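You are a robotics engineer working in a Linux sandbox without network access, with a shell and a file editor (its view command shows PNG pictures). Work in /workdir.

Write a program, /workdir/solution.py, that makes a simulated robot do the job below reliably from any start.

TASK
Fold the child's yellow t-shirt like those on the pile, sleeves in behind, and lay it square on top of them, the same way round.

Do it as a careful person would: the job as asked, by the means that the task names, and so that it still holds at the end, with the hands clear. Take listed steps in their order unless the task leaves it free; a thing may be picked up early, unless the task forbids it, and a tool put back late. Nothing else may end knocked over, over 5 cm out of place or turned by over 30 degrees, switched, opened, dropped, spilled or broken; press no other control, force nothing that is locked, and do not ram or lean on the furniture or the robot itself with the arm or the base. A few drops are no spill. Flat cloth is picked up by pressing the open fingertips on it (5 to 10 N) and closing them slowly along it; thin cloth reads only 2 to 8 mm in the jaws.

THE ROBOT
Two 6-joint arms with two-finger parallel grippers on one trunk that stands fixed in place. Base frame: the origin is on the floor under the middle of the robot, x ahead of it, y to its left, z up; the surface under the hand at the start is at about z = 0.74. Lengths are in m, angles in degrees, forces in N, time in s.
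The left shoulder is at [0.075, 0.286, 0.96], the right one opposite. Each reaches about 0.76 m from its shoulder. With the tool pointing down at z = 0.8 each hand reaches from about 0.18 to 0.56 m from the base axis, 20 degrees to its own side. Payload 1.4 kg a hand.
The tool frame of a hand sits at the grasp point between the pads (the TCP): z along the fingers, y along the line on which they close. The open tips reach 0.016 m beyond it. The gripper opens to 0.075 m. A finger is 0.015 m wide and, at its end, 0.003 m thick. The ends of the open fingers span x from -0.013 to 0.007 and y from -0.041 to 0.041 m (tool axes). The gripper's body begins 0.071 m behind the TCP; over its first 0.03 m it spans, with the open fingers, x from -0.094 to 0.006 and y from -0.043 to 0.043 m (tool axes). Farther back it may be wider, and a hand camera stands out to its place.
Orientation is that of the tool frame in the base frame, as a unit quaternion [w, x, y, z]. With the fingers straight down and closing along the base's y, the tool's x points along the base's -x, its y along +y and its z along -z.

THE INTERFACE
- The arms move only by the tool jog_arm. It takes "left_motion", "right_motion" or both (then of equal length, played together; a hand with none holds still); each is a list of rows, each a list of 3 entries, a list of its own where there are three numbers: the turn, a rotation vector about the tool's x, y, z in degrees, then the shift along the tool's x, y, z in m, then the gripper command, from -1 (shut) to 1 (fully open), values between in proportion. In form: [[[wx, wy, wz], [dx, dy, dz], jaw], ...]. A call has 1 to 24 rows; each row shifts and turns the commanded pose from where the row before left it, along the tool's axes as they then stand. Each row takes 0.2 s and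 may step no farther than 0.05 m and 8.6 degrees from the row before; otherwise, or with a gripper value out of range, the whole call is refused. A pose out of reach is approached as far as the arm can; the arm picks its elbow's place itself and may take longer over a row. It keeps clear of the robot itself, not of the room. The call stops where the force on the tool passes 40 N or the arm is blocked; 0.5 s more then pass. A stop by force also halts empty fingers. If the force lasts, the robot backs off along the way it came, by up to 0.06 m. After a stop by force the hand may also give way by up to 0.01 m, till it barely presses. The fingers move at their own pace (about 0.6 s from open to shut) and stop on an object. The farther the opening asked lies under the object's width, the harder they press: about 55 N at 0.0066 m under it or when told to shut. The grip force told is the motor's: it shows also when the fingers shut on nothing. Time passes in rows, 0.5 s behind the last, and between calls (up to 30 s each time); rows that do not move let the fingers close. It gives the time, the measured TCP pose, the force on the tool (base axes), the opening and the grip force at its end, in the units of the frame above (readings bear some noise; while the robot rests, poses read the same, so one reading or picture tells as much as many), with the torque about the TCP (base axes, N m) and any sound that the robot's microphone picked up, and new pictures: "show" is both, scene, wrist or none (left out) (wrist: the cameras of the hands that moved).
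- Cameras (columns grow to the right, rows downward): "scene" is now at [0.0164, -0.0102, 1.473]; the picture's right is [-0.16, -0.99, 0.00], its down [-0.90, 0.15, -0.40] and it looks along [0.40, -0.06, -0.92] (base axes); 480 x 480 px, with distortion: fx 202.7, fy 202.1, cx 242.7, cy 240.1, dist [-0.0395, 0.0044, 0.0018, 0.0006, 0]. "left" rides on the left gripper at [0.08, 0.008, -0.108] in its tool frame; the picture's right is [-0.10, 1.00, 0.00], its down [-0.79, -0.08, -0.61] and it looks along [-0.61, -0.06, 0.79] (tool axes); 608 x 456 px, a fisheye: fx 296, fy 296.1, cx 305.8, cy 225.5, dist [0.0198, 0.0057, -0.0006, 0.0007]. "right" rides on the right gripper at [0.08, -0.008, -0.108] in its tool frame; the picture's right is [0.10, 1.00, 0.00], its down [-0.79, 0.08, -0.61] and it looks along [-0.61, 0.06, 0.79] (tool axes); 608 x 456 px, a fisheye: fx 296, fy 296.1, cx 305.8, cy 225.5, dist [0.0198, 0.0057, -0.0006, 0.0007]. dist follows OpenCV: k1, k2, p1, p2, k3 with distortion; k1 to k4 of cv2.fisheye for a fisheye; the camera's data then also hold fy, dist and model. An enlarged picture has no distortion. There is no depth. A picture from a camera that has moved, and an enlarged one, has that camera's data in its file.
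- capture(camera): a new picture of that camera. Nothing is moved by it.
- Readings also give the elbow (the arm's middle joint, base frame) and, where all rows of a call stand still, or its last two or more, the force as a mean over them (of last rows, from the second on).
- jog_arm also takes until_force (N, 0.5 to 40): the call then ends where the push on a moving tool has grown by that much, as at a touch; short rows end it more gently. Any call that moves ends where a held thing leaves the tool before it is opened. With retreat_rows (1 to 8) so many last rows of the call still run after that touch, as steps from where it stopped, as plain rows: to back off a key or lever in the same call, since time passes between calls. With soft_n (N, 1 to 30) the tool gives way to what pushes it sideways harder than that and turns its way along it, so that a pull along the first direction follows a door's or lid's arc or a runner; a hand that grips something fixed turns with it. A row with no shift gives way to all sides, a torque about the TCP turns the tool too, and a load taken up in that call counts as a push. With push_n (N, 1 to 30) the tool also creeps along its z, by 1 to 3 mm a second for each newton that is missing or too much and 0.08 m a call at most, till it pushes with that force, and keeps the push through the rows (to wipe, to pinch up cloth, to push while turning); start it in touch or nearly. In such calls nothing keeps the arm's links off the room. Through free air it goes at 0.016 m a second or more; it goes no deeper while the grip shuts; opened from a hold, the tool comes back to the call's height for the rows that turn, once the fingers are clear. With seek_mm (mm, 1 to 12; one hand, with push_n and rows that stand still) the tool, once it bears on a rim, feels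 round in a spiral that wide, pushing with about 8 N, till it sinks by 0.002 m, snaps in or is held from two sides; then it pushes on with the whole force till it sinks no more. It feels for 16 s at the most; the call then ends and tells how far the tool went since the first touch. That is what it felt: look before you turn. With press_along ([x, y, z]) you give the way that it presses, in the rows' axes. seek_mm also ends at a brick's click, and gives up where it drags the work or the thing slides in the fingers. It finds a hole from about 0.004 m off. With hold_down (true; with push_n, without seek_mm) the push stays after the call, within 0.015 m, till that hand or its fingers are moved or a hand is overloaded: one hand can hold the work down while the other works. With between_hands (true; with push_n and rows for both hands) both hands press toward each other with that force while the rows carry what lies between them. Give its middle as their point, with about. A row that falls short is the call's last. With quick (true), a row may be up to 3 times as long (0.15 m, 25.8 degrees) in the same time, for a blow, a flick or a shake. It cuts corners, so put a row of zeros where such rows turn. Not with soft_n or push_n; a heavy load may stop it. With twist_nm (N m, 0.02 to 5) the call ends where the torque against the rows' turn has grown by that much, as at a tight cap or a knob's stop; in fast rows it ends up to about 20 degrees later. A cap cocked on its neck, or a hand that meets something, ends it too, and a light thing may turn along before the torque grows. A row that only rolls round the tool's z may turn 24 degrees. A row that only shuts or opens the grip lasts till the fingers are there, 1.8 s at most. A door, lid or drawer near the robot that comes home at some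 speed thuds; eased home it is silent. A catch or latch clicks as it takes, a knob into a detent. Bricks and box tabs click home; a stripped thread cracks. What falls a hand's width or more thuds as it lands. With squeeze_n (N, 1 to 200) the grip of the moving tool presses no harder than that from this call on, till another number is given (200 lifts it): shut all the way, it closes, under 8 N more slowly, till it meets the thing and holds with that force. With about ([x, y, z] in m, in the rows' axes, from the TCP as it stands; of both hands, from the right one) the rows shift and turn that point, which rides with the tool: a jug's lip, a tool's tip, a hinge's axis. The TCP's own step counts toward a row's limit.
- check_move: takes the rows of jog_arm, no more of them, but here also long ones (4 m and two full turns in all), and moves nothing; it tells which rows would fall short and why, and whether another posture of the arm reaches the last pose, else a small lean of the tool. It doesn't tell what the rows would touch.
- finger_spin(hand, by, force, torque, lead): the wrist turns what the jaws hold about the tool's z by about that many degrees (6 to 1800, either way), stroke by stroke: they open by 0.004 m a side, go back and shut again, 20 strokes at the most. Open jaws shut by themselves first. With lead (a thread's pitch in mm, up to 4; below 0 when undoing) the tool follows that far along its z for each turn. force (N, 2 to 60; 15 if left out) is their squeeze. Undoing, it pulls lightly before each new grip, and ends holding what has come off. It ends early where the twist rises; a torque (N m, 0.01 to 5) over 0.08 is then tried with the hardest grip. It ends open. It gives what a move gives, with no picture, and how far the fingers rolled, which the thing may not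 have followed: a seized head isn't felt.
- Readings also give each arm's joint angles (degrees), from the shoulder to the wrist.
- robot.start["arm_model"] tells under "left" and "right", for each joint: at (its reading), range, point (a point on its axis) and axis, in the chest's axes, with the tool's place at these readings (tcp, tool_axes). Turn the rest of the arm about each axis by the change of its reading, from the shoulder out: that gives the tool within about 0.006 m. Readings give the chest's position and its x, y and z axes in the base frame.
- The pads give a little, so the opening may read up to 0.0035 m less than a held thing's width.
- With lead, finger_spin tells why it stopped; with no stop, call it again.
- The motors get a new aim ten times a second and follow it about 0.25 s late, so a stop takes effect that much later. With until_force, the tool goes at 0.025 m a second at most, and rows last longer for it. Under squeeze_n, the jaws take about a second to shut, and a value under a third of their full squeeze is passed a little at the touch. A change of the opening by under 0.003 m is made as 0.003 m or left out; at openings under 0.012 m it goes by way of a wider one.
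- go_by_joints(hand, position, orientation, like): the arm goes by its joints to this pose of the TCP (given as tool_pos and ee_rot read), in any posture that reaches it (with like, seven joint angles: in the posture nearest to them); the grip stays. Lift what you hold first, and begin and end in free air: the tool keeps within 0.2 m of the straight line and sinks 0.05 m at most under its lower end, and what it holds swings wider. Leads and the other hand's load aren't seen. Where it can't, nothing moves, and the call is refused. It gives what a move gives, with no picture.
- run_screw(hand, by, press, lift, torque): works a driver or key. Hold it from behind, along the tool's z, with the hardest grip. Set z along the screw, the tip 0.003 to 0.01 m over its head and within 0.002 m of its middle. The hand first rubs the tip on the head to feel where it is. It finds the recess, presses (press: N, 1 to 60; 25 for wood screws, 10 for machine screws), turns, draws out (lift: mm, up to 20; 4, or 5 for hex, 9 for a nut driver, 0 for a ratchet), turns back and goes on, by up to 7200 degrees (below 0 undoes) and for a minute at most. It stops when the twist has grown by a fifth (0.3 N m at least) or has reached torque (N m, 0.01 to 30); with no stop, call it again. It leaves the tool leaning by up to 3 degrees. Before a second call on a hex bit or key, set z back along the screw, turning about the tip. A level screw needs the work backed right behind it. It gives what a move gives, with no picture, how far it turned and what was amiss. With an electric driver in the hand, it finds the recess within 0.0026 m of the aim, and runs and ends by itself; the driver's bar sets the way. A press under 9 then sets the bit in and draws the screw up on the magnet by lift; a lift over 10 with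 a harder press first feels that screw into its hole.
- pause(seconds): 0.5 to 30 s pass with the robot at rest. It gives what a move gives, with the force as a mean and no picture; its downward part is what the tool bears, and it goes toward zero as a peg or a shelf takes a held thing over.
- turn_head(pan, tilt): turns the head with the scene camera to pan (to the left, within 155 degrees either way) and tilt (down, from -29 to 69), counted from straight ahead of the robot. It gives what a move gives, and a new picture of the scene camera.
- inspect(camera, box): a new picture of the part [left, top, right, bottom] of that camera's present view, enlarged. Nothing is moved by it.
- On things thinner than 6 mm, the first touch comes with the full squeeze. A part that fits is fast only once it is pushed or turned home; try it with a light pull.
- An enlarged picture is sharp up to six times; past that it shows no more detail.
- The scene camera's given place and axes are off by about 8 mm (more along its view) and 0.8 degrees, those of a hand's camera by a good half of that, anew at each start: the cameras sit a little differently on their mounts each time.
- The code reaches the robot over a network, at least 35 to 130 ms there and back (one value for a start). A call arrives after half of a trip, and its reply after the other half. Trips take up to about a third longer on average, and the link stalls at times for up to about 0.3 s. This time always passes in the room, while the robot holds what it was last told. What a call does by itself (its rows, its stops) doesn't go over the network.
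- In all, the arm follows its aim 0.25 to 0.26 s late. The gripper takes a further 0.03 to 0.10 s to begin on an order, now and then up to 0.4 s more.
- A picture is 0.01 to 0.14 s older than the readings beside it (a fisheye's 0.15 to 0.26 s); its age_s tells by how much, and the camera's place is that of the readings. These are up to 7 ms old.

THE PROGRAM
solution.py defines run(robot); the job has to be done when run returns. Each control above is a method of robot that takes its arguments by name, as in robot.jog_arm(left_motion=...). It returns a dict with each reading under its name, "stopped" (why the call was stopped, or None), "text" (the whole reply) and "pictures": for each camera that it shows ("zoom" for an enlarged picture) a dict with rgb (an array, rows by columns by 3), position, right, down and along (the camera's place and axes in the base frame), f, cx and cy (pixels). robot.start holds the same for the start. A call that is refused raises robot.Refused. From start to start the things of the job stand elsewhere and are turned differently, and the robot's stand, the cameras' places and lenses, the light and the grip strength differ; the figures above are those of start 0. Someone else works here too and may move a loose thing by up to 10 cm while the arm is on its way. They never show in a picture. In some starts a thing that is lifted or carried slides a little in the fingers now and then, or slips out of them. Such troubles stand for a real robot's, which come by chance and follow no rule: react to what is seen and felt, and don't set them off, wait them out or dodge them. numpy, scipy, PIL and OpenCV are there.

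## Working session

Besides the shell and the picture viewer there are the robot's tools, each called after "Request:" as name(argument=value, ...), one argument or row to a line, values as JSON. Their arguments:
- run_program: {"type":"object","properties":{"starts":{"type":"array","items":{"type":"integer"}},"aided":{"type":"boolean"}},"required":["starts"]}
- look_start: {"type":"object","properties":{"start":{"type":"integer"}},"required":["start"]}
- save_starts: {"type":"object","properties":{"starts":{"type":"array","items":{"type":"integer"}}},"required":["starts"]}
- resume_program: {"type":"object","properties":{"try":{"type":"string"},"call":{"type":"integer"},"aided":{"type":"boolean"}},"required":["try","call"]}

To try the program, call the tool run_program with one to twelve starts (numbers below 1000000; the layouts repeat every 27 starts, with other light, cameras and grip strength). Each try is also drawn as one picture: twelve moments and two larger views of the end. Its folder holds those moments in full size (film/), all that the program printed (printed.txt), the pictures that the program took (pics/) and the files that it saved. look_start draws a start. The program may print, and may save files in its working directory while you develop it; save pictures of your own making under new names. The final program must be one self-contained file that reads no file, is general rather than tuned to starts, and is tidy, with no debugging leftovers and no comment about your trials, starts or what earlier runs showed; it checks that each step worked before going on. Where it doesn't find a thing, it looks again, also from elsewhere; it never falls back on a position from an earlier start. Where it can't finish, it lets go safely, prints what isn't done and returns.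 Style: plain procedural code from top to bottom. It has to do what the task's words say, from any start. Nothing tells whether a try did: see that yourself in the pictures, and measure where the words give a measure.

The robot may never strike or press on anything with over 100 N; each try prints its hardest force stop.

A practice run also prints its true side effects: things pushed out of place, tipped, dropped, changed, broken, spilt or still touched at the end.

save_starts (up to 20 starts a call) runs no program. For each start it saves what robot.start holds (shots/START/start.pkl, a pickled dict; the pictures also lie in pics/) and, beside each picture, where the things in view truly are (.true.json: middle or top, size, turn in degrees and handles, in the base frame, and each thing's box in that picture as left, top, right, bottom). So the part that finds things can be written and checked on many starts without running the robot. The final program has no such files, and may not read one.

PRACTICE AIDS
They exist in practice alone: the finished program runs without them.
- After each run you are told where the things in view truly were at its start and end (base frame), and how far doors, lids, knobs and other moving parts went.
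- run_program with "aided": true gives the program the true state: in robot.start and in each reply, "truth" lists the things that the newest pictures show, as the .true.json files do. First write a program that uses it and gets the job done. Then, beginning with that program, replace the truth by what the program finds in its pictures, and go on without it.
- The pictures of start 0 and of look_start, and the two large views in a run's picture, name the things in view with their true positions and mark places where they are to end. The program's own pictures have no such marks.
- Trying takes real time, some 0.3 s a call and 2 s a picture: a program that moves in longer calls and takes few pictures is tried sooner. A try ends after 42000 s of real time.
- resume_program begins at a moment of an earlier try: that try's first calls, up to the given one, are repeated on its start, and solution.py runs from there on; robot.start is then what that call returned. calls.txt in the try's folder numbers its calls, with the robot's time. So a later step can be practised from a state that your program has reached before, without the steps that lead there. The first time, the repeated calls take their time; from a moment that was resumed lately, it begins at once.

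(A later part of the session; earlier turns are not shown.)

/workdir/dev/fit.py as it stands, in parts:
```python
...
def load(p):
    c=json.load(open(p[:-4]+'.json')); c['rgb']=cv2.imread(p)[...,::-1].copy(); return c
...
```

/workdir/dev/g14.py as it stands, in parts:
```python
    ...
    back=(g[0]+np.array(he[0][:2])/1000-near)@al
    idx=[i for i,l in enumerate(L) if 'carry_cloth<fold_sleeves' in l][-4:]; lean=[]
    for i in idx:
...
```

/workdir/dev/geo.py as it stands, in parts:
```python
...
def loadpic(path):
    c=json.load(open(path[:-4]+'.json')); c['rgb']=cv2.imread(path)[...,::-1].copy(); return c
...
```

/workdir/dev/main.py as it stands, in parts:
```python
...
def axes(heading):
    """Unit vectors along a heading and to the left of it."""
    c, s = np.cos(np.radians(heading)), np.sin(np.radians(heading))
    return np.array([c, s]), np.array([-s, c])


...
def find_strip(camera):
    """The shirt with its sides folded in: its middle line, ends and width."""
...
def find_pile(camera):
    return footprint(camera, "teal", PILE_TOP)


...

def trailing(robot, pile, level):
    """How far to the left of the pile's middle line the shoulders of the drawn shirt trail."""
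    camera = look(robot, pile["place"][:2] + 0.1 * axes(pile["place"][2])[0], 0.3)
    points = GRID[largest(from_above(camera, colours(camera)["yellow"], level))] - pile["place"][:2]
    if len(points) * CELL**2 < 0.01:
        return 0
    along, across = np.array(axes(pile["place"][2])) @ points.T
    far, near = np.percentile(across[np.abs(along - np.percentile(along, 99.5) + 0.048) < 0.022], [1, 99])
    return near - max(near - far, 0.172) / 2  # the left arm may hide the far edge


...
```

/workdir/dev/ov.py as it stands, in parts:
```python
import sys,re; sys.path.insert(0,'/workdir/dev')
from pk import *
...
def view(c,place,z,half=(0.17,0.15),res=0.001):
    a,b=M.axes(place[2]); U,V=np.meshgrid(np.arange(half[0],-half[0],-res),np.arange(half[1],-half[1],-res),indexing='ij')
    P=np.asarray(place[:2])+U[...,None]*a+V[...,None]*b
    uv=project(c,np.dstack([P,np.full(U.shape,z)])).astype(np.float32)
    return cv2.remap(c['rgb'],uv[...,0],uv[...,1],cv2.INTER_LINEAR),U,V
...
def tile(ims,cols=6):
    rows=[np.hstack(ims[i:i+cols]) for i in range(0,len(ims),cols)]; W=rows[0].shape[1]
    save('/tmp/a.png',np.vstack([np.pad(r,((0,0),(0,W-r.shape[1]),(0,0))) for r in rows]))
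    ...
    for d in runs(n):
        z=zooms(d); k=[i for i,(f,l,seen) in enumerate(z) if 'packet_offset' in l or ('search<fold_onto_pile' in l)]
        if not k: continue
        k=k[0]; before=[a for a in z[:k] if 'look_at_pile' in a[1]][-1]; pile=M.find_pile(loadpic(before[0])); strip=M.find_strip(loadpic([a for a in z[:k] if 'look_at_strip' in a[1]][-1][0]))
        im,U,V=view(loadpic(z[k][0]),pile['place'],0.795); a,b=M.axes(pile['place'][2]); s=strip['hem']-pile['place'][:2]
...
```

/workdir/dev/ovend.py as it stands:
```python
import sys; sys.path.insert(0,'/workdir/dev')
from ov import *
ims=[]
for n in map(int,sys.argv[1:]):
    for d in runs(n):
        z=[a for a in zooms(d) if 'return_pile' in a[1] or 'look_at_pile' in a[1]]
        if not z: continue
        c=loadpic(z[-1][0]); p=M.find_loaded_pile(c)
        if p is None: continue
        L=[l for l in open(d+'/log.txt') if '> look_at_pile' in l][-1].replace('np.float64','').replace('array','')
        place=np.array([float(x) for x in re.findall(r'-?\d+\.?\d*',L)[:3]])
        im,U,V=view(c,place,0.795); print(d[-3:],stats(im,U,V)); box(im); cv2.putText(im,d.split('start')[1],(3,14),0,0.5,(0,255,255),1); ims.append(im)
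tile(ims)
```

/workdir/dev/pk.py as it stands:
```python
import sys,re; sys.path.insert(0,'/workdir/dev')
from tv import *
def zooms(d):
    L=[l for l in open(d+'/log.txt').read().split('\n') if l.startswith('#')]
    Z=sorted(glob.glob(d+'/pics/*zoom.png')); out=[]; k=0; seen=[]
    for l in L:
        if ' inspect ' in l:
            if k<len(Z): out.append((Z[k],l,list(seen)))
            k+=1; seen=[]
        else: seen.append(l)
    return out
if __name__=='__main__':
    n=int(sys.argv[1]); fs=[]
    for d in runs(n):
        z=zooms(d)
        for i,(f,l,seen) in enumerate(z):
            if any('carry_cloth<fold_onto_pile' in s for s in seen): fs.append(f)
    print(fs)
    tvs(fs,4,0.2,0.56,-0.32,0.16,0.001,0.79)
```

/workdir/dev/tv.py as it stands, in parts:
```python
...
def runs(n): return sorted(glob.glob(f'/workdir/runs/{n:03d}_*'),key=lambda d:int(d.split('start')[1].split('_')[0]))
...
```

```bash
cd /workdir; python3 dev/ovend.py 050; cp /tmp/a.png /tmp/end.png; python3 dev/ov.py 050; python3 dev/g15.py 050; grep -c hindered runs/050_*/log.txt | tr '\n' ' '
```

```text
650 u -107..119 v 129..-92 L 226 W 221 fold l/r -105 -97 sides@fold [101. -88.] @sh [123. -82.] apple v -3
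665 u -116..107 v 101..-102 L 223 W 203 fold l/r -113 -113 sides@fold [ 93. -94.] @sh [ 99. -99.] apple v -0
671 u -123..111 v 101..-104 L 234 W 205 fold l/r -114 -123 sides@fold [ 97. -85.] @sh [  94. -101.] apple v 10
680 u -104..117 v 99..-89 L 221 W 188 fold l/r -98 -104 sides@fold [ 83. -83.] @sh [ 98. -88.] apple v -5
685 u -111..116 v 96..-92 L 227 W 188 fold l/r -108 -111 sides@fold [ 90. -71.] @sh [ 95. -91.] apple v 16
686 u -107..109 v 109..-91 L 216 W 200 fold l/r -107 -102 sides@fold [103. -80.] @sh [106. -90.] apple v -1
688 u -118..117 v 105..-91 L 235 W 196 fold l/r -118 -98 sides@fold [ 74. -90.] @sh [101. -83.] apple v -12
689 u -119..111 v 104..-89 L 230 W 193 fold l/r -119 -115 sides@fold [ 84. -80.] @sh [ 98. -85.] apple v 0
691 u -113..121 v 113..-97 L 234 W 210 fold l/r -113 -106 sides@fold [100. -84.] @sh [112. -93.] apple v 8
694 u -110..117 v 104..-94 L 227 W 198 fold l/r -110 -102 sides@fold [ 83. -90.] @sh [102. -87.] apple v -1
695 u -116..115 v 100..-96 L 231 W 196 fold l/r -48 -112 sides@fold [ 99. -69.] @sh [ 96. -95.] apple v 24
697 u -104..115 v 98..-99 L 219 W 197 fold l/r -103 -102 sides@fold [ 93. -72.] @sh [ 97. -98.] apple v 8
650 strip hd -5 hem u 182 v -13 | u -110..123 v 118..-85 L 233 W 203 fold l/r -109 -100 sides@fold [ 93. -84.] @sh [111. -83.] apple v -1
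665 strip hd -3 hem u 188 v +1 | u -114..112 v 96..-101 L 226 W 197 fold l/r -110 -114 sides@fold [ 91. -92.] @sh [  95. -100.] apple v 3
671 strip hd +1 hem u 183 v -1 | u -123..116 v 102..-102 L 239 W 204 fold l/r -109 -123 sides@fold [ 99. -86.] @sh [  97. -100.] apple v 9
680 strip hd -1 hem u 191 v -6 | u -106..115 v 97..-86 L 221 W 183 fold l/r -105 -106 sides@fold [ 78. -79.] @sh [ 95. -85.] apple v -1
685 strip hd -4 hem u 183 v +1 | u -119..119 v 106..-93 L 238 W 199 fold l/r -106 -119 sides@fold [ 94. -76.] @sh [ 99. -90.] apple v 14
686 strip hd -3 hem u 193 v -5 | u -109..110 v 100..-91 L 219 W 191 fold l/r -107 -108 sides@fold [ 92. -72.] @sh [ 99. -90.] apple v 3
688 strip hd -3 hem u 184 v -12 | u -114..116 v 104..-88 L 230 W 192 fold l/r -114 -103 sides@fold [ 77. -87.] @sh [103. -85.] apple v -10
689 strip hd -3 hem u 189 v -7 | u -114..114 v 108..-90 L 228 W 198 fold l/r -113 -112 sides@fold [ 85. -82.] @sh [107. -87.] apple v 4
691 strip hd +0 hem u 195 v +0 | u -111..120 v 110..-97 L 231 W 207 fold l/r -106 -110 sides@fold [ 93. -87.] @sh [109. -94.] apple v 6
694 strip hd +0 hem u 185 v -5 | u -110..118 v 98..-92 L 228 W 190 fold l/r -110 -107 sides@fold [ 83. -86.] @sh [ 96. -90.] apple v 5
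695 strip hd +3 hem u 176 v +6 | u -119..116 v 98..-96 L 235 W 194 fold l/r -68 -119 sides@fold [ 96. -73.] @sh [ 96. -94.] apple v 20
697 strip hd -3 hem u 185 v -3 | u -115..114 v 104..-98 L 229 W 202 fold l/r -101 -115 sides@fold [ 95. -79.] @sh [102. -96.] apple v 3
50 650 hem skew  +9.7 collar  +5.8 stagger  27 slide  +4 tries 1 shifts l [-23.  -7.] r [  5. -16.]
50 665 hem skew  +9.5 collar  +0.9 stagger  14 slide +17 tries 1 shifts l [ 2. -1.] r [ 4. 12.]
50 671 hem skew  +5.5 collar  +1.2 stagger  31 slide  +6 tries 1 shifts l [17. 17.] r [ 22. -10.]
50 680 hem skew  +5.6 collar  +4.8 stagger  20 slide +14 tries 1 shifts l [-9.  1.] r [-10.   7.]
50 685 hem skew  +0.8 collar  +0.9 stagger  20 slide +16 tries 1 shifts l [-13.   4.] r [-5.  7.]
50 686 hem skew  +1.0 collar  +0.6 stagger  17 slide +14 tries 1 shifts l [-16. -10.] r [-7. -1.]
50 688 hem skew  -0.9 collar  +2.2 stagger  18 slide +14 tries 1 shifts l [-7. -2.] r [-16.  13.]
50 689 hem skew  +2.2 collar  +2.9 stagger  17 slide +15 tries 1 shifts l [15.  5.] r [13.  4.]
50 691 hem skew  +4.3 collar  +3.2 stagger  15 slide +10 tries 1 shifts l [  6. -11.] r [12. -9.]
50 694 hem skew  +6.7 collar  +3.5 stagger  17 slide  +8 tries 1 shifts l [ 3. 16.] r [ 8. 17.]
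50 695 hem skew  +1.6 collar  +1.0 stagger  24 slide  +8 tries 1 shifts l [4. 2.] r [10. -6.]
50 697 hem skew  -1.9 collar  +1.5 stagger  10 slide +13 tries 1 shifts l [10.  1.] r [ 2. 23.]
runs/050_start650/log.txt:0 runs/050_start665/log.txt:0 runs/050_start671/log.txt:1 runs/050_start680/log.txt:0 runs/050_start685/log.txt:3 runs/050_start686/log.txt:0 runs/050_start688/log.txt:0 runs/050_start689/log.txt:0 runs/050_start691/log.txt:0 runs/050_start694/log.txt:0 runs/050_start695/log.txt:1 runs/050_start697/log.txt:1 
```

View /tmp/end.png

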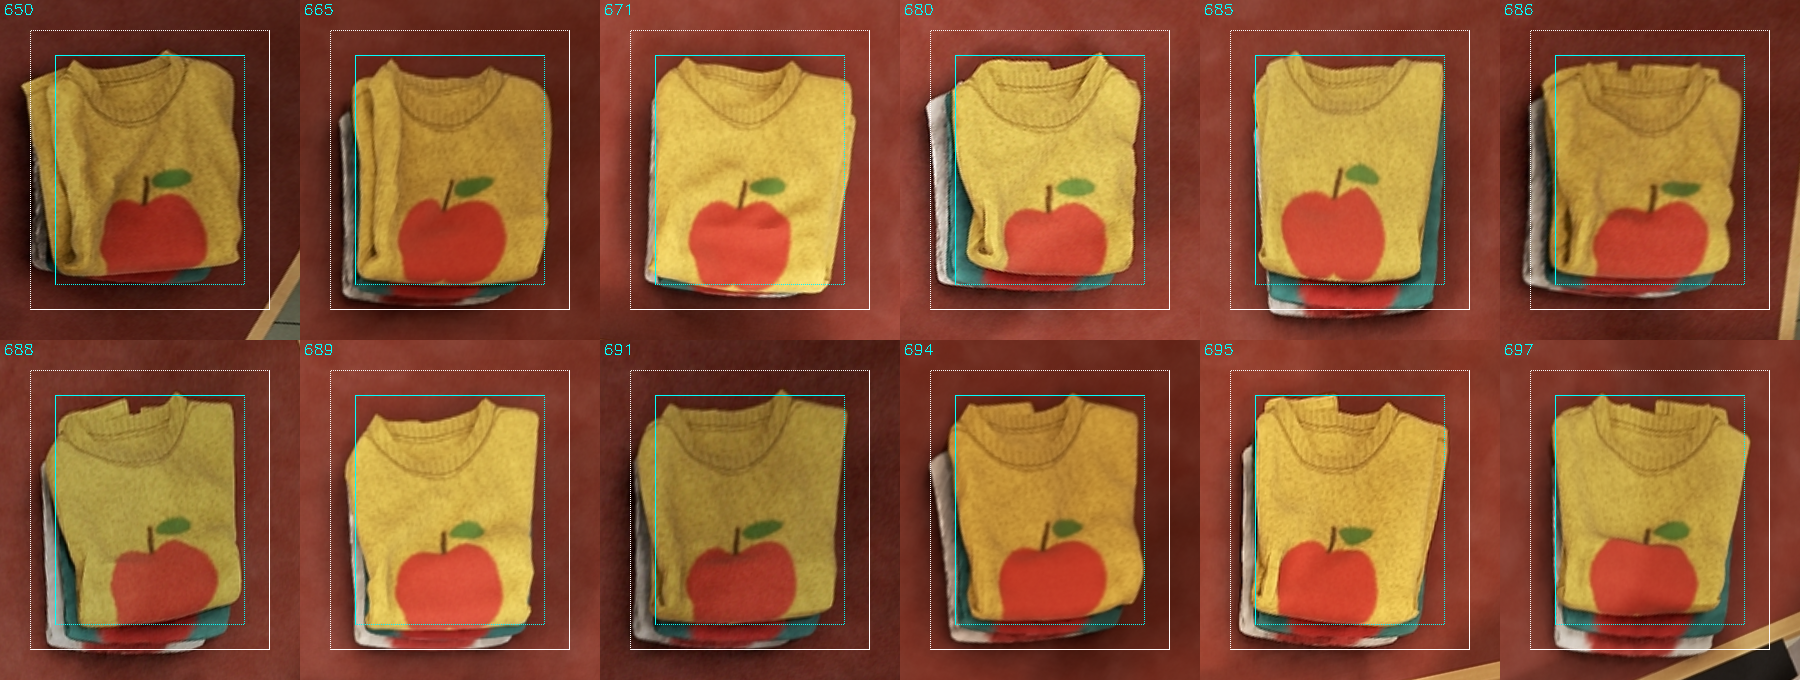

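View /tmp/a.png

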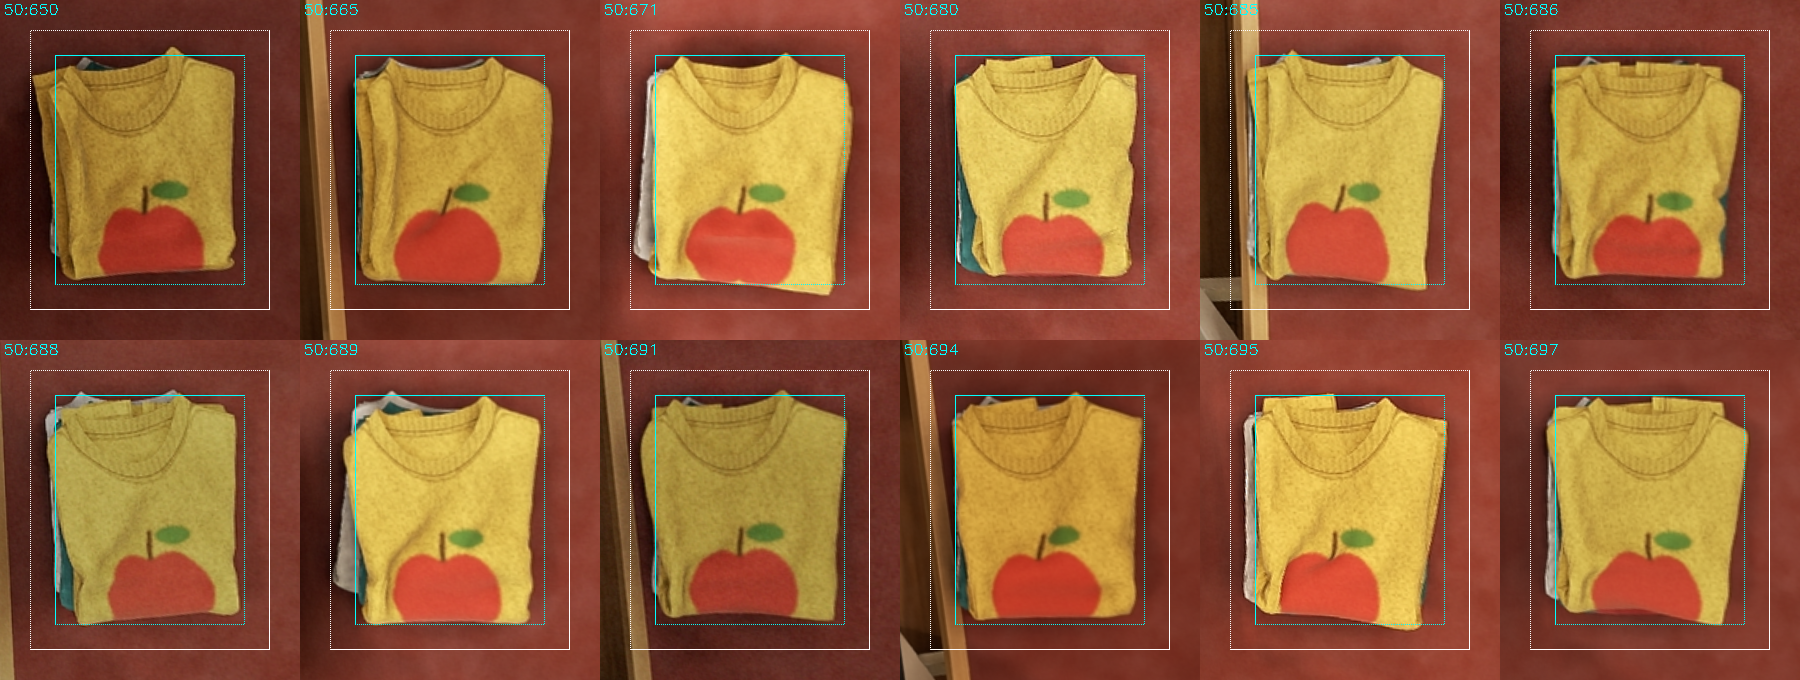

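```bash
cd /workdir; cat > dev/seq.py <<'EOF'
import sys; sys.path.insert(0,'/workdir/dev')
from ov import *
ims=[]
for a in sys.argv[1:]:
    n,s=a.split(':'); d=f'/workdir/runs/{int(n):03d}_start{s}'; z=zooms(d)
    k=[i for i,x in enumerate(z) if 'packet_offset' in x[1]][0]
    pile=M.find_pile(loadpic([x for x in z[:k] if 'look_at_pile' in x[1]][-1][0]))
    f=[x for x in z if 'look_at_strip' in x[1]][-1][0]; c=loadpic(f); st=M.find_strip(c)
    im=view(c,np.r_[st['hem']+0.215*M.axes(st['heading'])[0],st['heading']],0.748,half=(0.24,0.14))[0]; cv2.putText(im,a,(3,14),0,0.5,(0,255,255),1); ims.append(im)
    pl=pile['place'].copy(); pl[:2]+=0.08*M.axes(pl[2])[0]
    for x in [x for x in z if 'trailing' in x[1]]+[z[k]]: ims.append(view(loadpic(x[0]),pl,0.79,half=(0.24,0.14))[0])
tile(ims,8)
EOF
python3 dev/seq.py 50:650 50:665 50:671 50:694; for s in 650 665 671 694; do echo $s; grep -A2 "jog_arm pinch<take<take_middle" runs/050_start$s/log.txt | grep -v "^--" | cut -c1-120 | tail -6; grep "> trailing" runs/050_start$s/log.txt | tr '\n' ' '; echo; done
```

```text
650
#88 jog_arm pinch<take<take_middle t=182.7 real=1674
     l p=[0.491 0.237 0.769] e=[ 1. -1.  2.] rot=[-0. -0. -0.] F=[-0.1, 0.7, 0.3] w=49.6
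     r p=[0.321 0.277 0.781] e=[ 4.  9. 17.] rot=[ 2. -1.  0.] F=[-3.1, -3.5, 9.6] w=49.9
#89 jog_arm pinch<take<take_middle t=190.3 real=1954
     l p=[0.479 0.238 0.759] e=[-12.   1. -10.] rot=[-0.  3.  1.] F=[-3.3, 0.7, 9.9] w=7.3
     r p=[0.328 0.28  0.783] e=[7. 4. 1.] rot=[ 1. -1. -1.] F=[-0.3, -2.1, 8.9] w=3.3
   > trailing 0.0081    > trailing 0.0068 
665
#100 jog_arm pinch<take<take_middle t=210.6 real=2051
     l p=[0.473 0.234 0.769] e=[-1. -1.  1.] rot=[-0.  0.  0.] F=[-0.8, 0.3, -0.3] w=50.2
     r p=[0.319 0.243 0.765] e=[-1. -3. -0.] rot=[-1.  0. -0.] F=[-0.3, 0.4, 1.4] w=50.3
#101 jog_arm pinch<take<take_middle t=213.8 real=2130
     l p=[0.466 0.235 0.76 ] e=[-8.  1. -8.] rot=[0. 2. 1.] F=[-0.1, 1.4, 10.4] w=3.6
     r p=[0.333 0.258 0.761] e=[14. 14. -4.] rot=[ 3. -3. -0.] F=[-0.4, -5.3, 8.1] w=3.0
   > trailing 0.0117    > trailing -0.001 
671
#142 jog_arm pinch<take<take_middle t=280.1 real=2174
     l p=[0.478 0.235 0.768] e=[ 0. -2.  1.] rot=[-0.  0.  0.] F=[0.7, 0.7, 0.0] w=49.8
     r p=[0.322 0.285 0.78 ] e=[ 5. 12. 15.] rot=[ 2. -2. -0.] F=[-2.9, -4.9, 11.8] w=49.5
#143 jog_arm pinch<take<take_middle t=296.8 real=3104
     l p=[0.47  0.235 0.758] e=[ -8.  -0. -10.] rot=[-0.  2.  1.] F=[-4.3, 1.0, 9.8] w=7.3
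     r p=[0.332 0.29  0.783] e=[10.  6.  3.] rot=[ 2. -2. -1.] F=[0.8, -1.3, 9.0] w=7.3
   > trailing 0.0297    > trailing 0.0035 
694
#82 jog_arm pinch<take<take_middle t=168.5 real=1897
     l p=[0.471 0.231 0.768] e=[ 2. -3.  1.] rot=[-0.  0.  0.] F=[-0.1, 0.1, 1.0] w=50.2
     r p=[0.316 0.254 0.767] e=[-1. -1.  2.] rot=[-1.  0.  0.] F=[0.3, 0.3, 7.4] w=49.6
#83 jog_arm pinch<take<take_middle t=180.7 real=2278
     l p=[0.46  0.233 0.758] e=[-11.   2.  -9.] rot=[0. 3. 1.] F=[-1.2, 0.0, 9.0] w=6.4
     r p=[0.326 0.261 0.766] e=[11.  6. -1.] rot=[ 2. -3. -1.] F=[0.6, -2.9, 8.3] w=3.6
   > trailing 0.0106    > trailing -0.0003 
```

View /tmp/a.png

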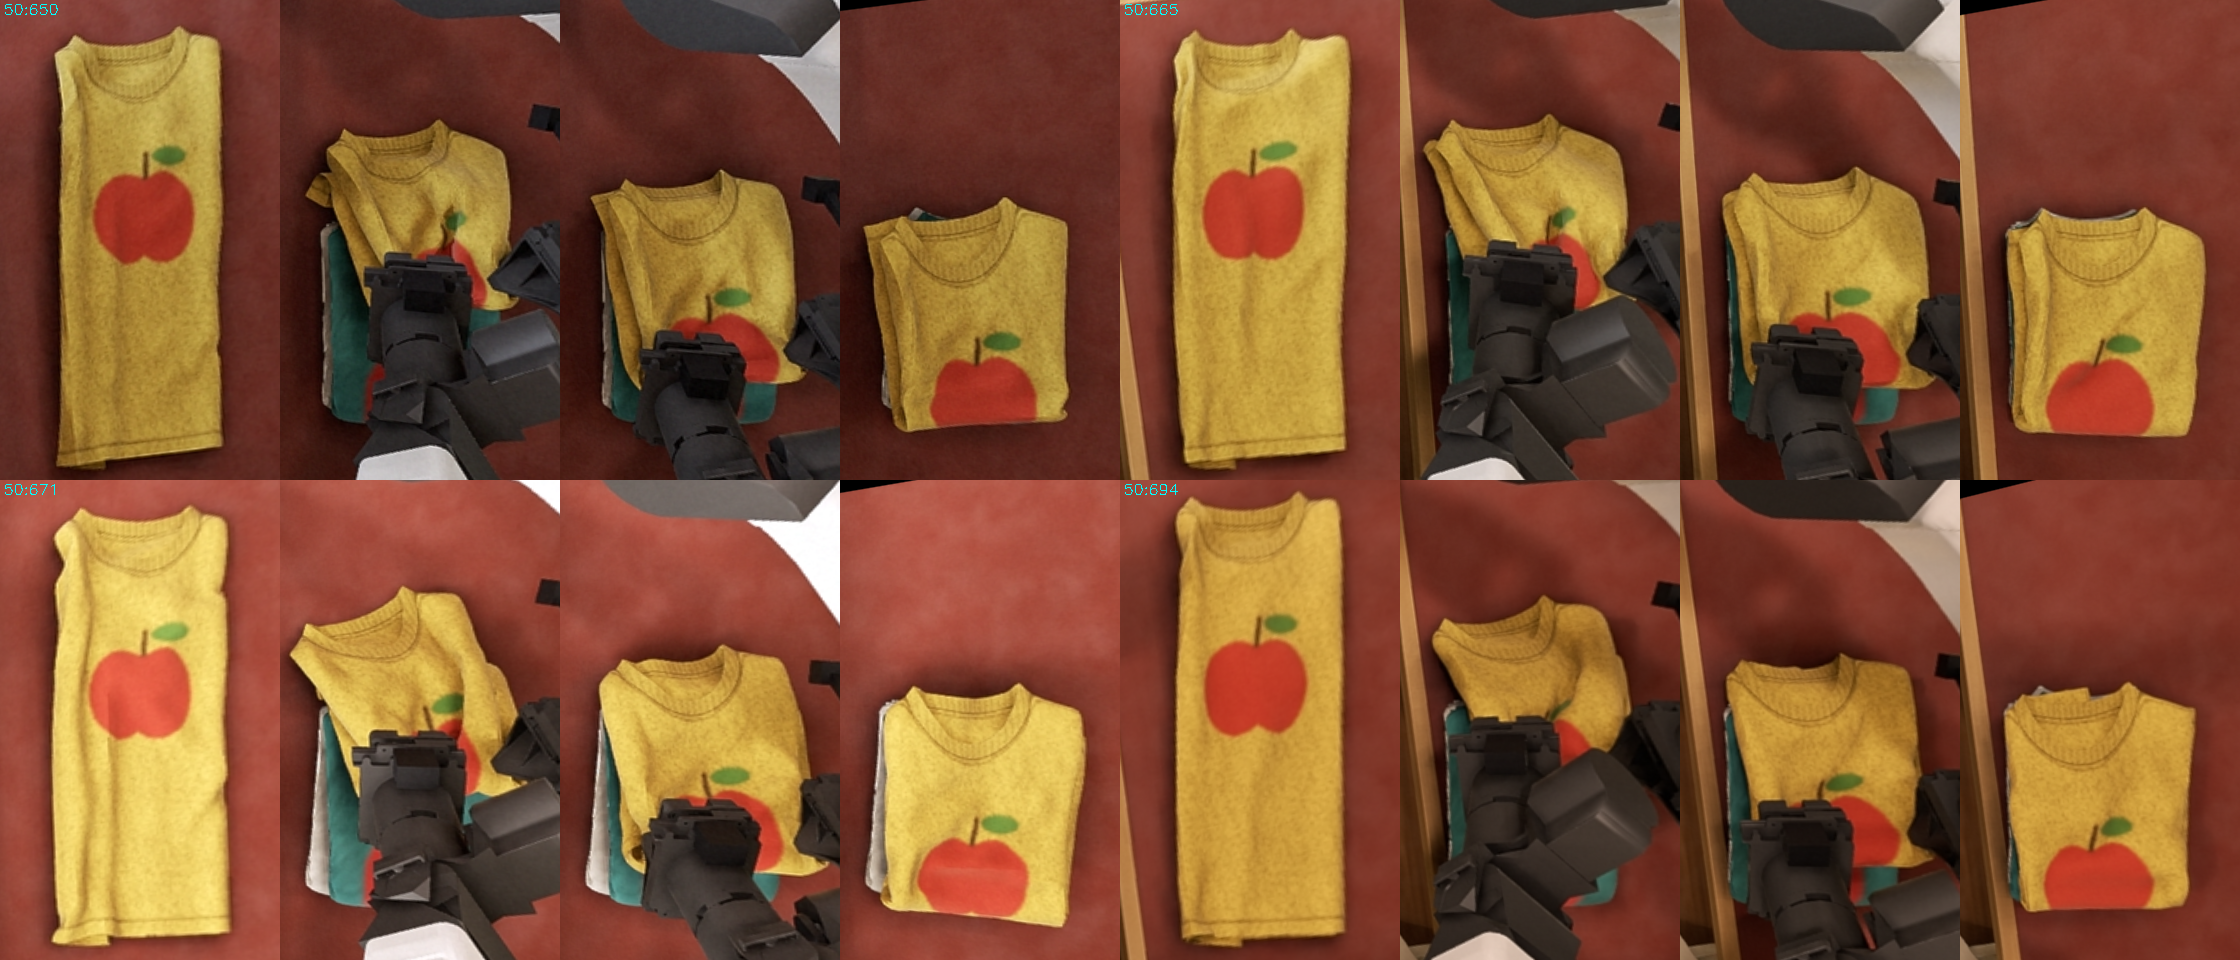

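```bash
cd /workdir; python3 dev/cal3.py 48 49 50 2>&1 | tail -3; cat > /tmp/t5.py <<'EOF'
import pickle,numpy as np,sys,re; sys.path.insert(0,'/workdir/dev')
import main as M
from scipy.spatial.transform import Rotation
num=lambda l:[float(x) for x in re.findall(r'-?\d+\.?\d*',l)]
D=[a for a in pickle.load(open('/tmp/cal3.pkl','rb')) if a['kind']=='strip']
out=[]
for key in sorted({(a['run'],a['start']) for a in D}):
    L=open(f'/workdir/runs/{key[0]}_start{key[1]}/log.txt').read().split('\n')
    pi=[i for i,l in enumerate(L) if 'pinch<take<take_middle' in l and 'set_jaws' not in l]; s=f'{key[0]} {key[1]} tries {len(pi)//3}'
    for j,h in ((1,'left'),(2,'right')):
        a=[x for x in D if (x['run'],x['start'])==key and x['h']==h][-1]; e=a['e'][1]
        low,end=num(L[pi[1]+j]),num(L[pi[2]+j]); tz=(a['R']@M.TIP)[2]; lean=np.degrees(np.arccos(-a['R'][2,2]))
        s+=f" | {h[0]} lean {lean:2.0f} ez {e[0][2]*1000:+3.0f} low {(low[2]+tz)*1000:.0f} Fz {low[11]:4.1f} e {low[3]:+3.0f} {low[4]:+3.0f} end {(end[2]+tz)*1000:.0f} e {end[3]:+3.0f} {end[4]:+3.0f} w {end[-1]:.1f}"
        out.append((j,e[0][2],end[2]+tz))
    print(s)
o=np.array(out)
for j in (1,2): m=o[:,0]==j; print(j,o[m,2].std().round(4),(o[m,1]+o[m,2]).mean().round(4),(o[m,1]+o[m,2]).std().round(4))
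EOF
python3 /tmp/t5.py
```

```text
048 648 tries 1 | l lean 26 ez -15 low 755 Fz  0.7 e  -3  -1 end 744 e  -9  +1 w 6.3 | r lean 36 ez  +5 low 754 Fz  1.0 e  -3  -4 end 741 e +12 +15 w 3.4
048 650 tries 2 | l lean 25 ez  -6 low 755 Fz  0.1 e  +4  -1 end 748 e  -6  -1 w 2.4 | r lean 31 ez -22 low 767 Fz 10.2 e  +5  +7 end 770 e +11  +6 w 5.3
048 652 tries 2 | l lean 26 ez  -5 low 758 Fz  0.0 e  +7  -1 end 746 e  -8  +1 w 2.2 | r lean 36 ez  -4 low 757 Fz  2.6 e  -3  -2 end 754 e +15 +11 w 7.6
048 654 tries 1 | l lean 25 ez  -7 low 754 Fz  1.0 e  +1  +1 end 746 e  -9  -2 w 3.9 | r lean 37 ez  -5 low 754 Fz  3.5 e  +1  -1 end 753 e +12 +11 w 3.3
048 655 tries 1 | l lean 26 ez  +1 low 759 Fz  2.0 e  +7  -1 end 746 e -11  +0 w 2.9 | r lean 43 ez -22 low 768 Fz 10.7 e  +2  +5 end 769 e  +9  +4 w 3.4
048 656 tries 1 | l lean 25 ez  -5 low 755 Fz  1.5 e  +1  -2 end 745 e  -9  +1 w 6.5 | r lean 34 ez  -3 low 755 Fz  2.0 e  -2  -2 end 752 e +13 +10 w 3.4
048 657 tries 1 | l lean 26 ez  -7 low 755 Fz  0.6 e  +2  -1 end 743 e -13  +0 w 3.2 | r lean 32 ez  -3 low 752 Fz -0.4 e  -1  -4 end 749 e +11 +10 w 3.5
048 660 tries 1 | l lean 25 ez  -8 low 755 Fz  0.4 e  +2  -1 end 746 e -11  -2 w 3.3 | r lean 32 ez -13 low 761 Fz  6.4 e  +0  +3 end 761 e +11  +8 w 4.2
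048 663 tries 1 | l lean 25 ez -10 low 754 Fz  0.6 e  +0  -1 end 746 e  -9  +1 w 8.1 | r lean 32 ez -13 low 760 Fz  8.6 e  +0  +3 end 760 e +11  +7 w 6.2
048 665 tries 1 | l lean 26 ez  -7 low 755 Fz  2.0 e  -0  -2 end 746 e -11  +2 w 3.4 | r lean 35 ez  -4 low 755 Fz  0.8 e  -3  -4 end 750 e +12 +11 w 3.2
048 666 tries 1 | l lean 25 ez  -9 low 754 Fz  0.9 e  -0  -2 end 746 e  -7  +0 w 6.8 | r lean 30 ez -10 low 758 Fz  1.5 e  +1  +8 end 755 e +16 +15 w 3.6
048 671 tries 1 | l lean 26 ez  -1 low 753 Fz  0.7 e  +0  -2 end 745 e -11  -0 w 5.9 | r lean 32 ez -15 low 766 Fz 11.4 e  +4  +8 end 768 e  +8  +3 w 6.3
049 676 tries 2 | l lean 25 ez  -7 low 754 Fz  0.4 e  +1  -1 end 745 e  -6  -2 w 2.3 | r lean 32 ez  -7 low 759 Fz  2.6 e  +3  +4 end 759 e +15 +11 w 3.9
049 678 tries 1 | l lean 26 ez  -1 low 755 Fz  1.5 e  +4  -2 end 745 e -12  +1 w 3.0 | r lean 38 ez  -7 low 756 Fz  5.9 e  -1  -3 end 755 e +10  +9 w 3.3
049 680 tries 1 | l lean 26 ez  -8 low 756 Fz  0.9 e  -0  -2 end 746 e -10  +1 w 5.8 | r lean 32 ez  +3 low 753 Fz  1.8 e  -1  -2 end 748 e +13 +15 w 3.2
049 685 tries 1 | l lean 26 ez  -5 low 753 Fz  0.7 e  +2  -2 end 746 e -10  +1 w 3.0 | r lean 32 ez  -7 low 755 Fz  2.4 e  +0  -0 end 751 e +11 +13 w 5.0
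049 686 tries 1 | l lean 26 ez  -4 low 755 Fz  0.8 e  +0  -0 end 745 e -11  -0 w 5.7 | r lean 34 ez  -2 low 755 Fz  1.2 e  -2  -2 end 751 e +14 +13 w 3.5
049 688 tries 1 | l lean 26 ez  -4 low 756 Fz  1.9 e  +2  -1 end 745 e -10  +1 w 3.5 | r lean 32 ez  +8 low 756 Fz  0.1 e  +2  +3 end 738 e +14 +13 w 3.2
049 691 tries 1 | l lean 26 ez  -7 low 754 Fz  0.2 e  -2  -1 end 745 e -10  +1 w 3.2 | r lean 32 ez -11 low 759 Fz  4.5 e  -2  +2 end 758 e +10  +9 w 3.5
049 696 tries 1 | l lean 26 ez  -1 low 755 Fz  0.7 e  -2  -0 end 746 e -10  +1 w 6.0 | r lean 35 ez -13 low 765 Fz  9.0 e  +4  +6 end 766 e +11  +7 w 8.2
049 697 tries 2 | l lean 26 ez  -5 low 754 Fz  0.9 e  +3  -2 end 746 e -10  +0 w 5.5 | r lean 40 ez  +7 low 753 Fz  1.8 e  -4  -7 end 744 e +13 +15 w 2.3
049 699 tries 2 | l lean 26 ez  -1 low 757 Fz  1.4 e  +1  -0 end 744 e  -9  +1 w 2.5 | r lean 35 ez  +0 low 753 Fz  1.9 e  -3  -5 end 749 e +13 +11 w 3.4
049 700 tries 1 | l lean 26 ez  -9 low 760 Fz  0.0 e  -0  -1 end 748 e  -7  -0 w 5.6 | r lean 38 ez  -7 low 757 Fz  3.0 e  -2  -1 end 754 e +12 +14 w 2.8
049 701 tries 1 | l lean 25 ez -18 low 754 Fz  1.0 e  +3  -2 end 745 e  -7  -0 w 3.5 | r lean 34 ez  -3 low 756 Fz  8.2 e  -3  -5 end 755 e +10  +8 w 5.5
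050 650 tries 1 | l lean 26 ez  -7 low 756 Fz  0.3 e  +1  -1 end 746 e -12  +1 w 7.3 | r lean 32 ez -29 low 769 Fz  9.6 e  +4  +9 end 771 e  +7  +4 w 3.3
050 665 tries 1 | l lean 25 ez  -9 low 756 Fz -0.3 e  -1  -1 end 747 e  -8  +1 w 3.6 | r lean 34 ez  -3 low 753 Fz  1.4 e  -1  -3 end 749 e +14 +14 w 3.0
050 671 tries 1 | l lean 26 ez  -4 low 755 Fz  0.0 e  +0  -2 end 745 e  -8  -0 w 7.3 | r lean 38 ez -17 low 769 Fz 11.8 e  +5 +12 end 772 e +10  +6 w 7.3
050 680 tries 1 | l lean 25 ez  -8 low 755 Fz  1.2 e  +1  -3 end 746 e -11  +0 w 6.1 | r lean 34 ez  -1 low 754 Fz  1.1 e  +0  -0 end 747 e +15 +14 w 4.8
050 685 tries 1 | l lean 26 ez  -1 low 755 Fz  1.2 e  +2  -1 end 746 e -11  +1 w 7.3 | r lean 32 ez  -9 low 755 Fz  1.8 e  +0  +1 end 751 e +12 +14 w 4.0
050 686 tries 1 | l lean 25 ez  -3 low 754 Fz  1.5 e  +2  -1 end 745 e -14  -0 w 3.2 | r lean 32 ez  -5 low 754 Fz  3.7 e  -2  -1 end 752 e +12 +10 w 6.5
050 688 tries 1 | l lean 26 ez  -2 low 754 Fz  1.0 e  -1  -1 end 745 e -12  +0 w 3.5 | r lean 32 ez  +8 low 757 Fz  0.6 e  +1  +0 end 739 e +14 +12 w 3.4
050 689 tries 1 | l lean 26 ez  -6 low 754 Fz  1.3 e  +0  -1 end 745 e  -9  +0 w 3.1 | r lean 36 ez  -6 low 756 Fz  1.3 e  +1  -1 end 753 e +14 +13 w 4.3
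050 691 tries 1 | l lean 26 ez  -9 low 755 Fz  0.3 e  +1  -1 end 745 e -11  +1 w 3.1 | r lean 32 ez -14 low 758 Fz 11.0 e  -2  -2 end 758 e  +7  +8 w 3.2
050 694 tries 1 | l lean 25 ez  -8 low 755 Fz  1.0 e  +2  -3 end 745 e -11  +2 w 6.4 | r lean 37 ez  -5 low 756 Fz  7.4 e  -1  -1 end 755 e +11  +6 w 3.6
050 695 tries 1 | l lean 25 ez  -8 low 756 Fz  0.2 e  +3  -3 end 748 e  -8  +1 w 3.4 | r lean 34 ez -15 low 762 Fz  6.9 e  +2  +5 end 761 e +13  +8 w 3.5
050 697 tries 1 | l lean 26 ez  -5 low 754 Fz  1.0 e  +1  -3 end 746 e -11  +2 w 4.8 | r lean 36 ez  +7 low 752 Fz  1.2 e  -5 -10 end 744 e +13 +13 w 3.2
1 0.001 0.7395 0.0039
2 0.0087 0.7479 0.0029
```

```bash
cd /workdir; cat > /tmp/t6.py <<'EOF'
import sys; sys.path.insert(0,'/workdir/dev')
from ov import *
num=lambda l:[float(x) for x in re.findall(r'-?\d+\.?\d*',l)]
ims=[]
for n in map(int,sys.argv[1:]):
  for d in runs(n):
    z=zooms(d); L=open(d+'/log.txt').read().split('\n')
    r=[num(L[i+1]) for i,l in enumerate(L) if 'pinch<take<take_hem' in l][-1]; l_=[num(L[i+1]) for i,l in enumerate(L) if 'pinch<take<take_fold_line' in l][-1]
    i=[i for i,l in enumerate(L) if 'carry_cloth<fold_sleeves' in l][-1]; a,b=num(L[i+1]),num(L[i+2])
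    he=[num(L[i+1]) for i,l in enumerate(L) if 'hand_error<take<take_hem' in l or 'hand_error<take<take_fold' in l]
    c=loadpic([x for x in z if 'look_at_strip' in x[1]][-1][0]); st=M.find_strip(c)
    print(n,d[-3:],f"r z {r[2]:.3f} w {r[-1]:.1f} sh {he[-2][:2]} | l z {l_[2]:.3f} w {l_[-1]:.1f} sh {he[-1][:2]} | end {L[i+1][5]} z {a[2]:.3f} Fz {a[11]:+.1f} {L[i+2][5]} z {b[2]:.3f} Fz {b[11]:+.1f} | widths",(st['widths'][::2]*1000).round())
    im=view(c,np.r_[st['hem']+0.215*M.axes(st['heading'])[0],st['heading']],0.748,half=(0.24,0.1))[0].astype(float)
    m=np.median(im[200:400,60:140,1]); im=np.clip((im[...,1]/m-0.45)*280,0,255).astype(np.uint8); im=np.dstack([im]*3); cv2.putText(im,f'{n}:'+d[-3:],(3,14),0,0.5,(0,255,255),1); ims.append(im)
tile(ims,12)
EOF
python3 /tmp/t6.py 49 50
```

```text
49 676 r z 0.760 w 3.0 sh [-10.0, -19.0] | l z 0.757 w 3.2 sh [-7.0, 5.0] | end l z 0.768 Fz -0.6 r z 0.769 Fz +0.6 | widths [151. 158. 162. 161. 157.]
49 678 r z 0.761 w 3.0 sh [-0.0, -2.0] | l z 0.768 w 3.3 sh [17.0, 17.0] | end l z 0.767 Fz -0.3 r z 0.769 Fz +0.8 | widths [155. 160. 166. 168. 154.]
49 680 r z 0.762 w 3.1 sh [-21.0, -5.0] | l z 0.757 w 3.6 sh [11.0, -1.0] | end l z 0.768 Fz -0.3 r z 0.769 Fz +0.7 | widths [149. 160. 165. 162. 161.]
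49 685 r z 0.764 w 3.0 sh [-16.0, -6.0] | l z 0.754 w 3.3 sh [-6.0, 3.0] | end l z 0.767 Fz +0.0 r z 0.769 Fz +0.8 | widths [169. 170. 171. 168. 166.]
49 686 r z 0.760 w 5.9 sh [-5.0, -15.0] | l z 0.767 w 4.3 sh [-4.0, 11.0] | end l z 0.770 Fz +2.3 r z 0.770 Fz +1.5 | widths [145. 154. 156. 160. 158.]
49 688 r z 0.758 w 3.5 sh [-21.0, 9.0] | l z 0.762 w 3.5 sh [10.0, 8.0] | end l z 0.769 Fz -1.2 r z 0.769 Fz +0.4 | widths [161. 161. 157. 166. 152.]
49 691 r z 0.759 w 3.6 sh [7.0, -24.0] | l z 0.753 w 3.6 sh [11.0, -4.0] | end l z 0.770 Fz -0.1 r z 0.767 Fz +0.8 | widths [170. 170. 167. 166. 165.]
49 696 r z 0.761 w 3.2 sh [21.0, -21.0] | l z 0.761 w 4.4 sh [24.0, -0.0] | end l z 0.768 Fz -1.6 r z 0.769 Fz -0.3 | widths [167. 165. 164. 165. 160.]
49 697 r z 0.761 w 2.9 sh [3.0, 10.0] | l z 0.755 w 3.9 sh [19.0, -0.0] | end l z 0.768 Fz -1.5 r z 0.770 Fz +2.1 | widths [144. 154. 159. 164. 164.]
49 699 r z 0.762 w 3.1 sh [6.0, -6.0] | l z 0.745 w 2.7 sh [31.0, -10.0] | end l z 0.769 Fz -1.3 r z 0.771 Fz +0.5 | widths [148. 157. 164. 169. 152.]
49 700 r z 0.762 w 3.6 sh [0.0, -23.0] | l z 0.760 w 3.6 sh [19.0, -3.0] | end l z 0.772 Fz -1.4 r z 0.768 Fz +1.6 | widths [153. 161. 168. 169. 163.]
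49 701 r z 0.762 w 4.8 sh [7.0, 1.0] | l z 0.748 w 3.4 sh [30.0, -0.0] | end l z 0.769 Fz -0.8 r z 0.770 Fz +1.0 | widths [160. 166. 167. 161. 155.]
50 650 r z 0.763 w 3.0 sh [-11.0, -37.0] | l z 0.765 w 3.9 sh [1.0, 3.0] | end l z 0.768 Fz +1.7 r z 0.768 Fz -0.7 | widths [160. 155. 156. 159. 160.]
50 665 r z 0.758 w 5.7 sh [-8.0, -3.0] | l z 0.762 w 6.5 sh [-5.0, 11.0] | end l z 0.767 Fz +0.1 r z 0.771 Fz +1.6 | widths [160. 163. 169. 173. 173.]
50 671 r z 0.761 w 3.3 sh [24.0, -29.0] | l z 0.754 w 5.6 sh [38.0, 13.0] | end l z 0.767 Fz -1.4 r z 0.769 Fz +0.2 | widths [173. 171. 171. 170. 169.]
50 680 r z 0.762 w 3.7 sh [-13.0, -5.0] | l z 0.758 w 4.1 sh [13.0, 4.0] | end l z 0.768 Fz +0.2 r z 0.769 Fz +0.8 | widths [138. 146. 149. 151. 148.]
50 685 r z 0.764 w 3.3 sh [-14.0, -7.0] | l z 0.754 w 3.0 sh [3.0, 6.0] | end l z 0.766 Fz -0.3 r z 0.770 Fz +0.4 | widths [161. 154. 156. 158. 151.]
50 686 r z 0.760 w 5.7 sh [-13.0, -11.0] | l z 0.766 w 4.6 sh [-0.0, 5.0] | end l z 0.768 Fz -0.2 r z 0.770 Fz +3.2 | widths [148. 151. 151. 160. 153.]
50 688 r z 0.758 w 3.7 sh [-15.0, 9.0] | l z 0.762 w 3.5 sh [8.0, 7.0] | end l z 0.771 Fz -0.3 r z 0.768 Fz +0.9 | widths [153. 158. 158. 165. 153.]
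50 689 r z 0.763 w 3.1 sh [1.0, -10.0] | l z 0.753 w 3.1 sh [22.0, 4.0] | end l z 0.765 Fz -0.4 r z 0.769 Fz +0.6 | widths [147. 156. 160. 164. 164.]
50 691 r z 0.759 w 2.9 sh [-1.0, -23.0] | l z 0.752 w 4.4 sh [0.0, -11.0] | end l z 0.768 Fz -0.5 r z 0.769 Fz +0.3 | widths [154. 164. 170. 175. 160.]
50 694 r z 0.761 w 3.6 sh [-10.0, 7.0] | l z 0.753 w 3.2 sh [1.0, 20.0] | end l z 0.771 Fz -1.0 r z 0.772 Fz -0.9 | widths [162. 165. 165. 162. 160.]
50 695 r z 0.757 w 3.5 sh [11.0, -25.0] | l z 0.765 w 3.2 sh [10.0, 9.0] | end l z 0.768 Fz -0.4 r z 0.768 Fz -0.6 | widths [172. 171. 171. 165. 155.]
50 697 r z 0.761 w 6.8 sh [-3.0, 16.0] | l z 0.756 w 4.6 sh [12.0, 2.0] | end l z 0.769 Fz -1.6 r z 0.770 Fz +1.2 | widths [161. 163. 165. 171. 160.]
```

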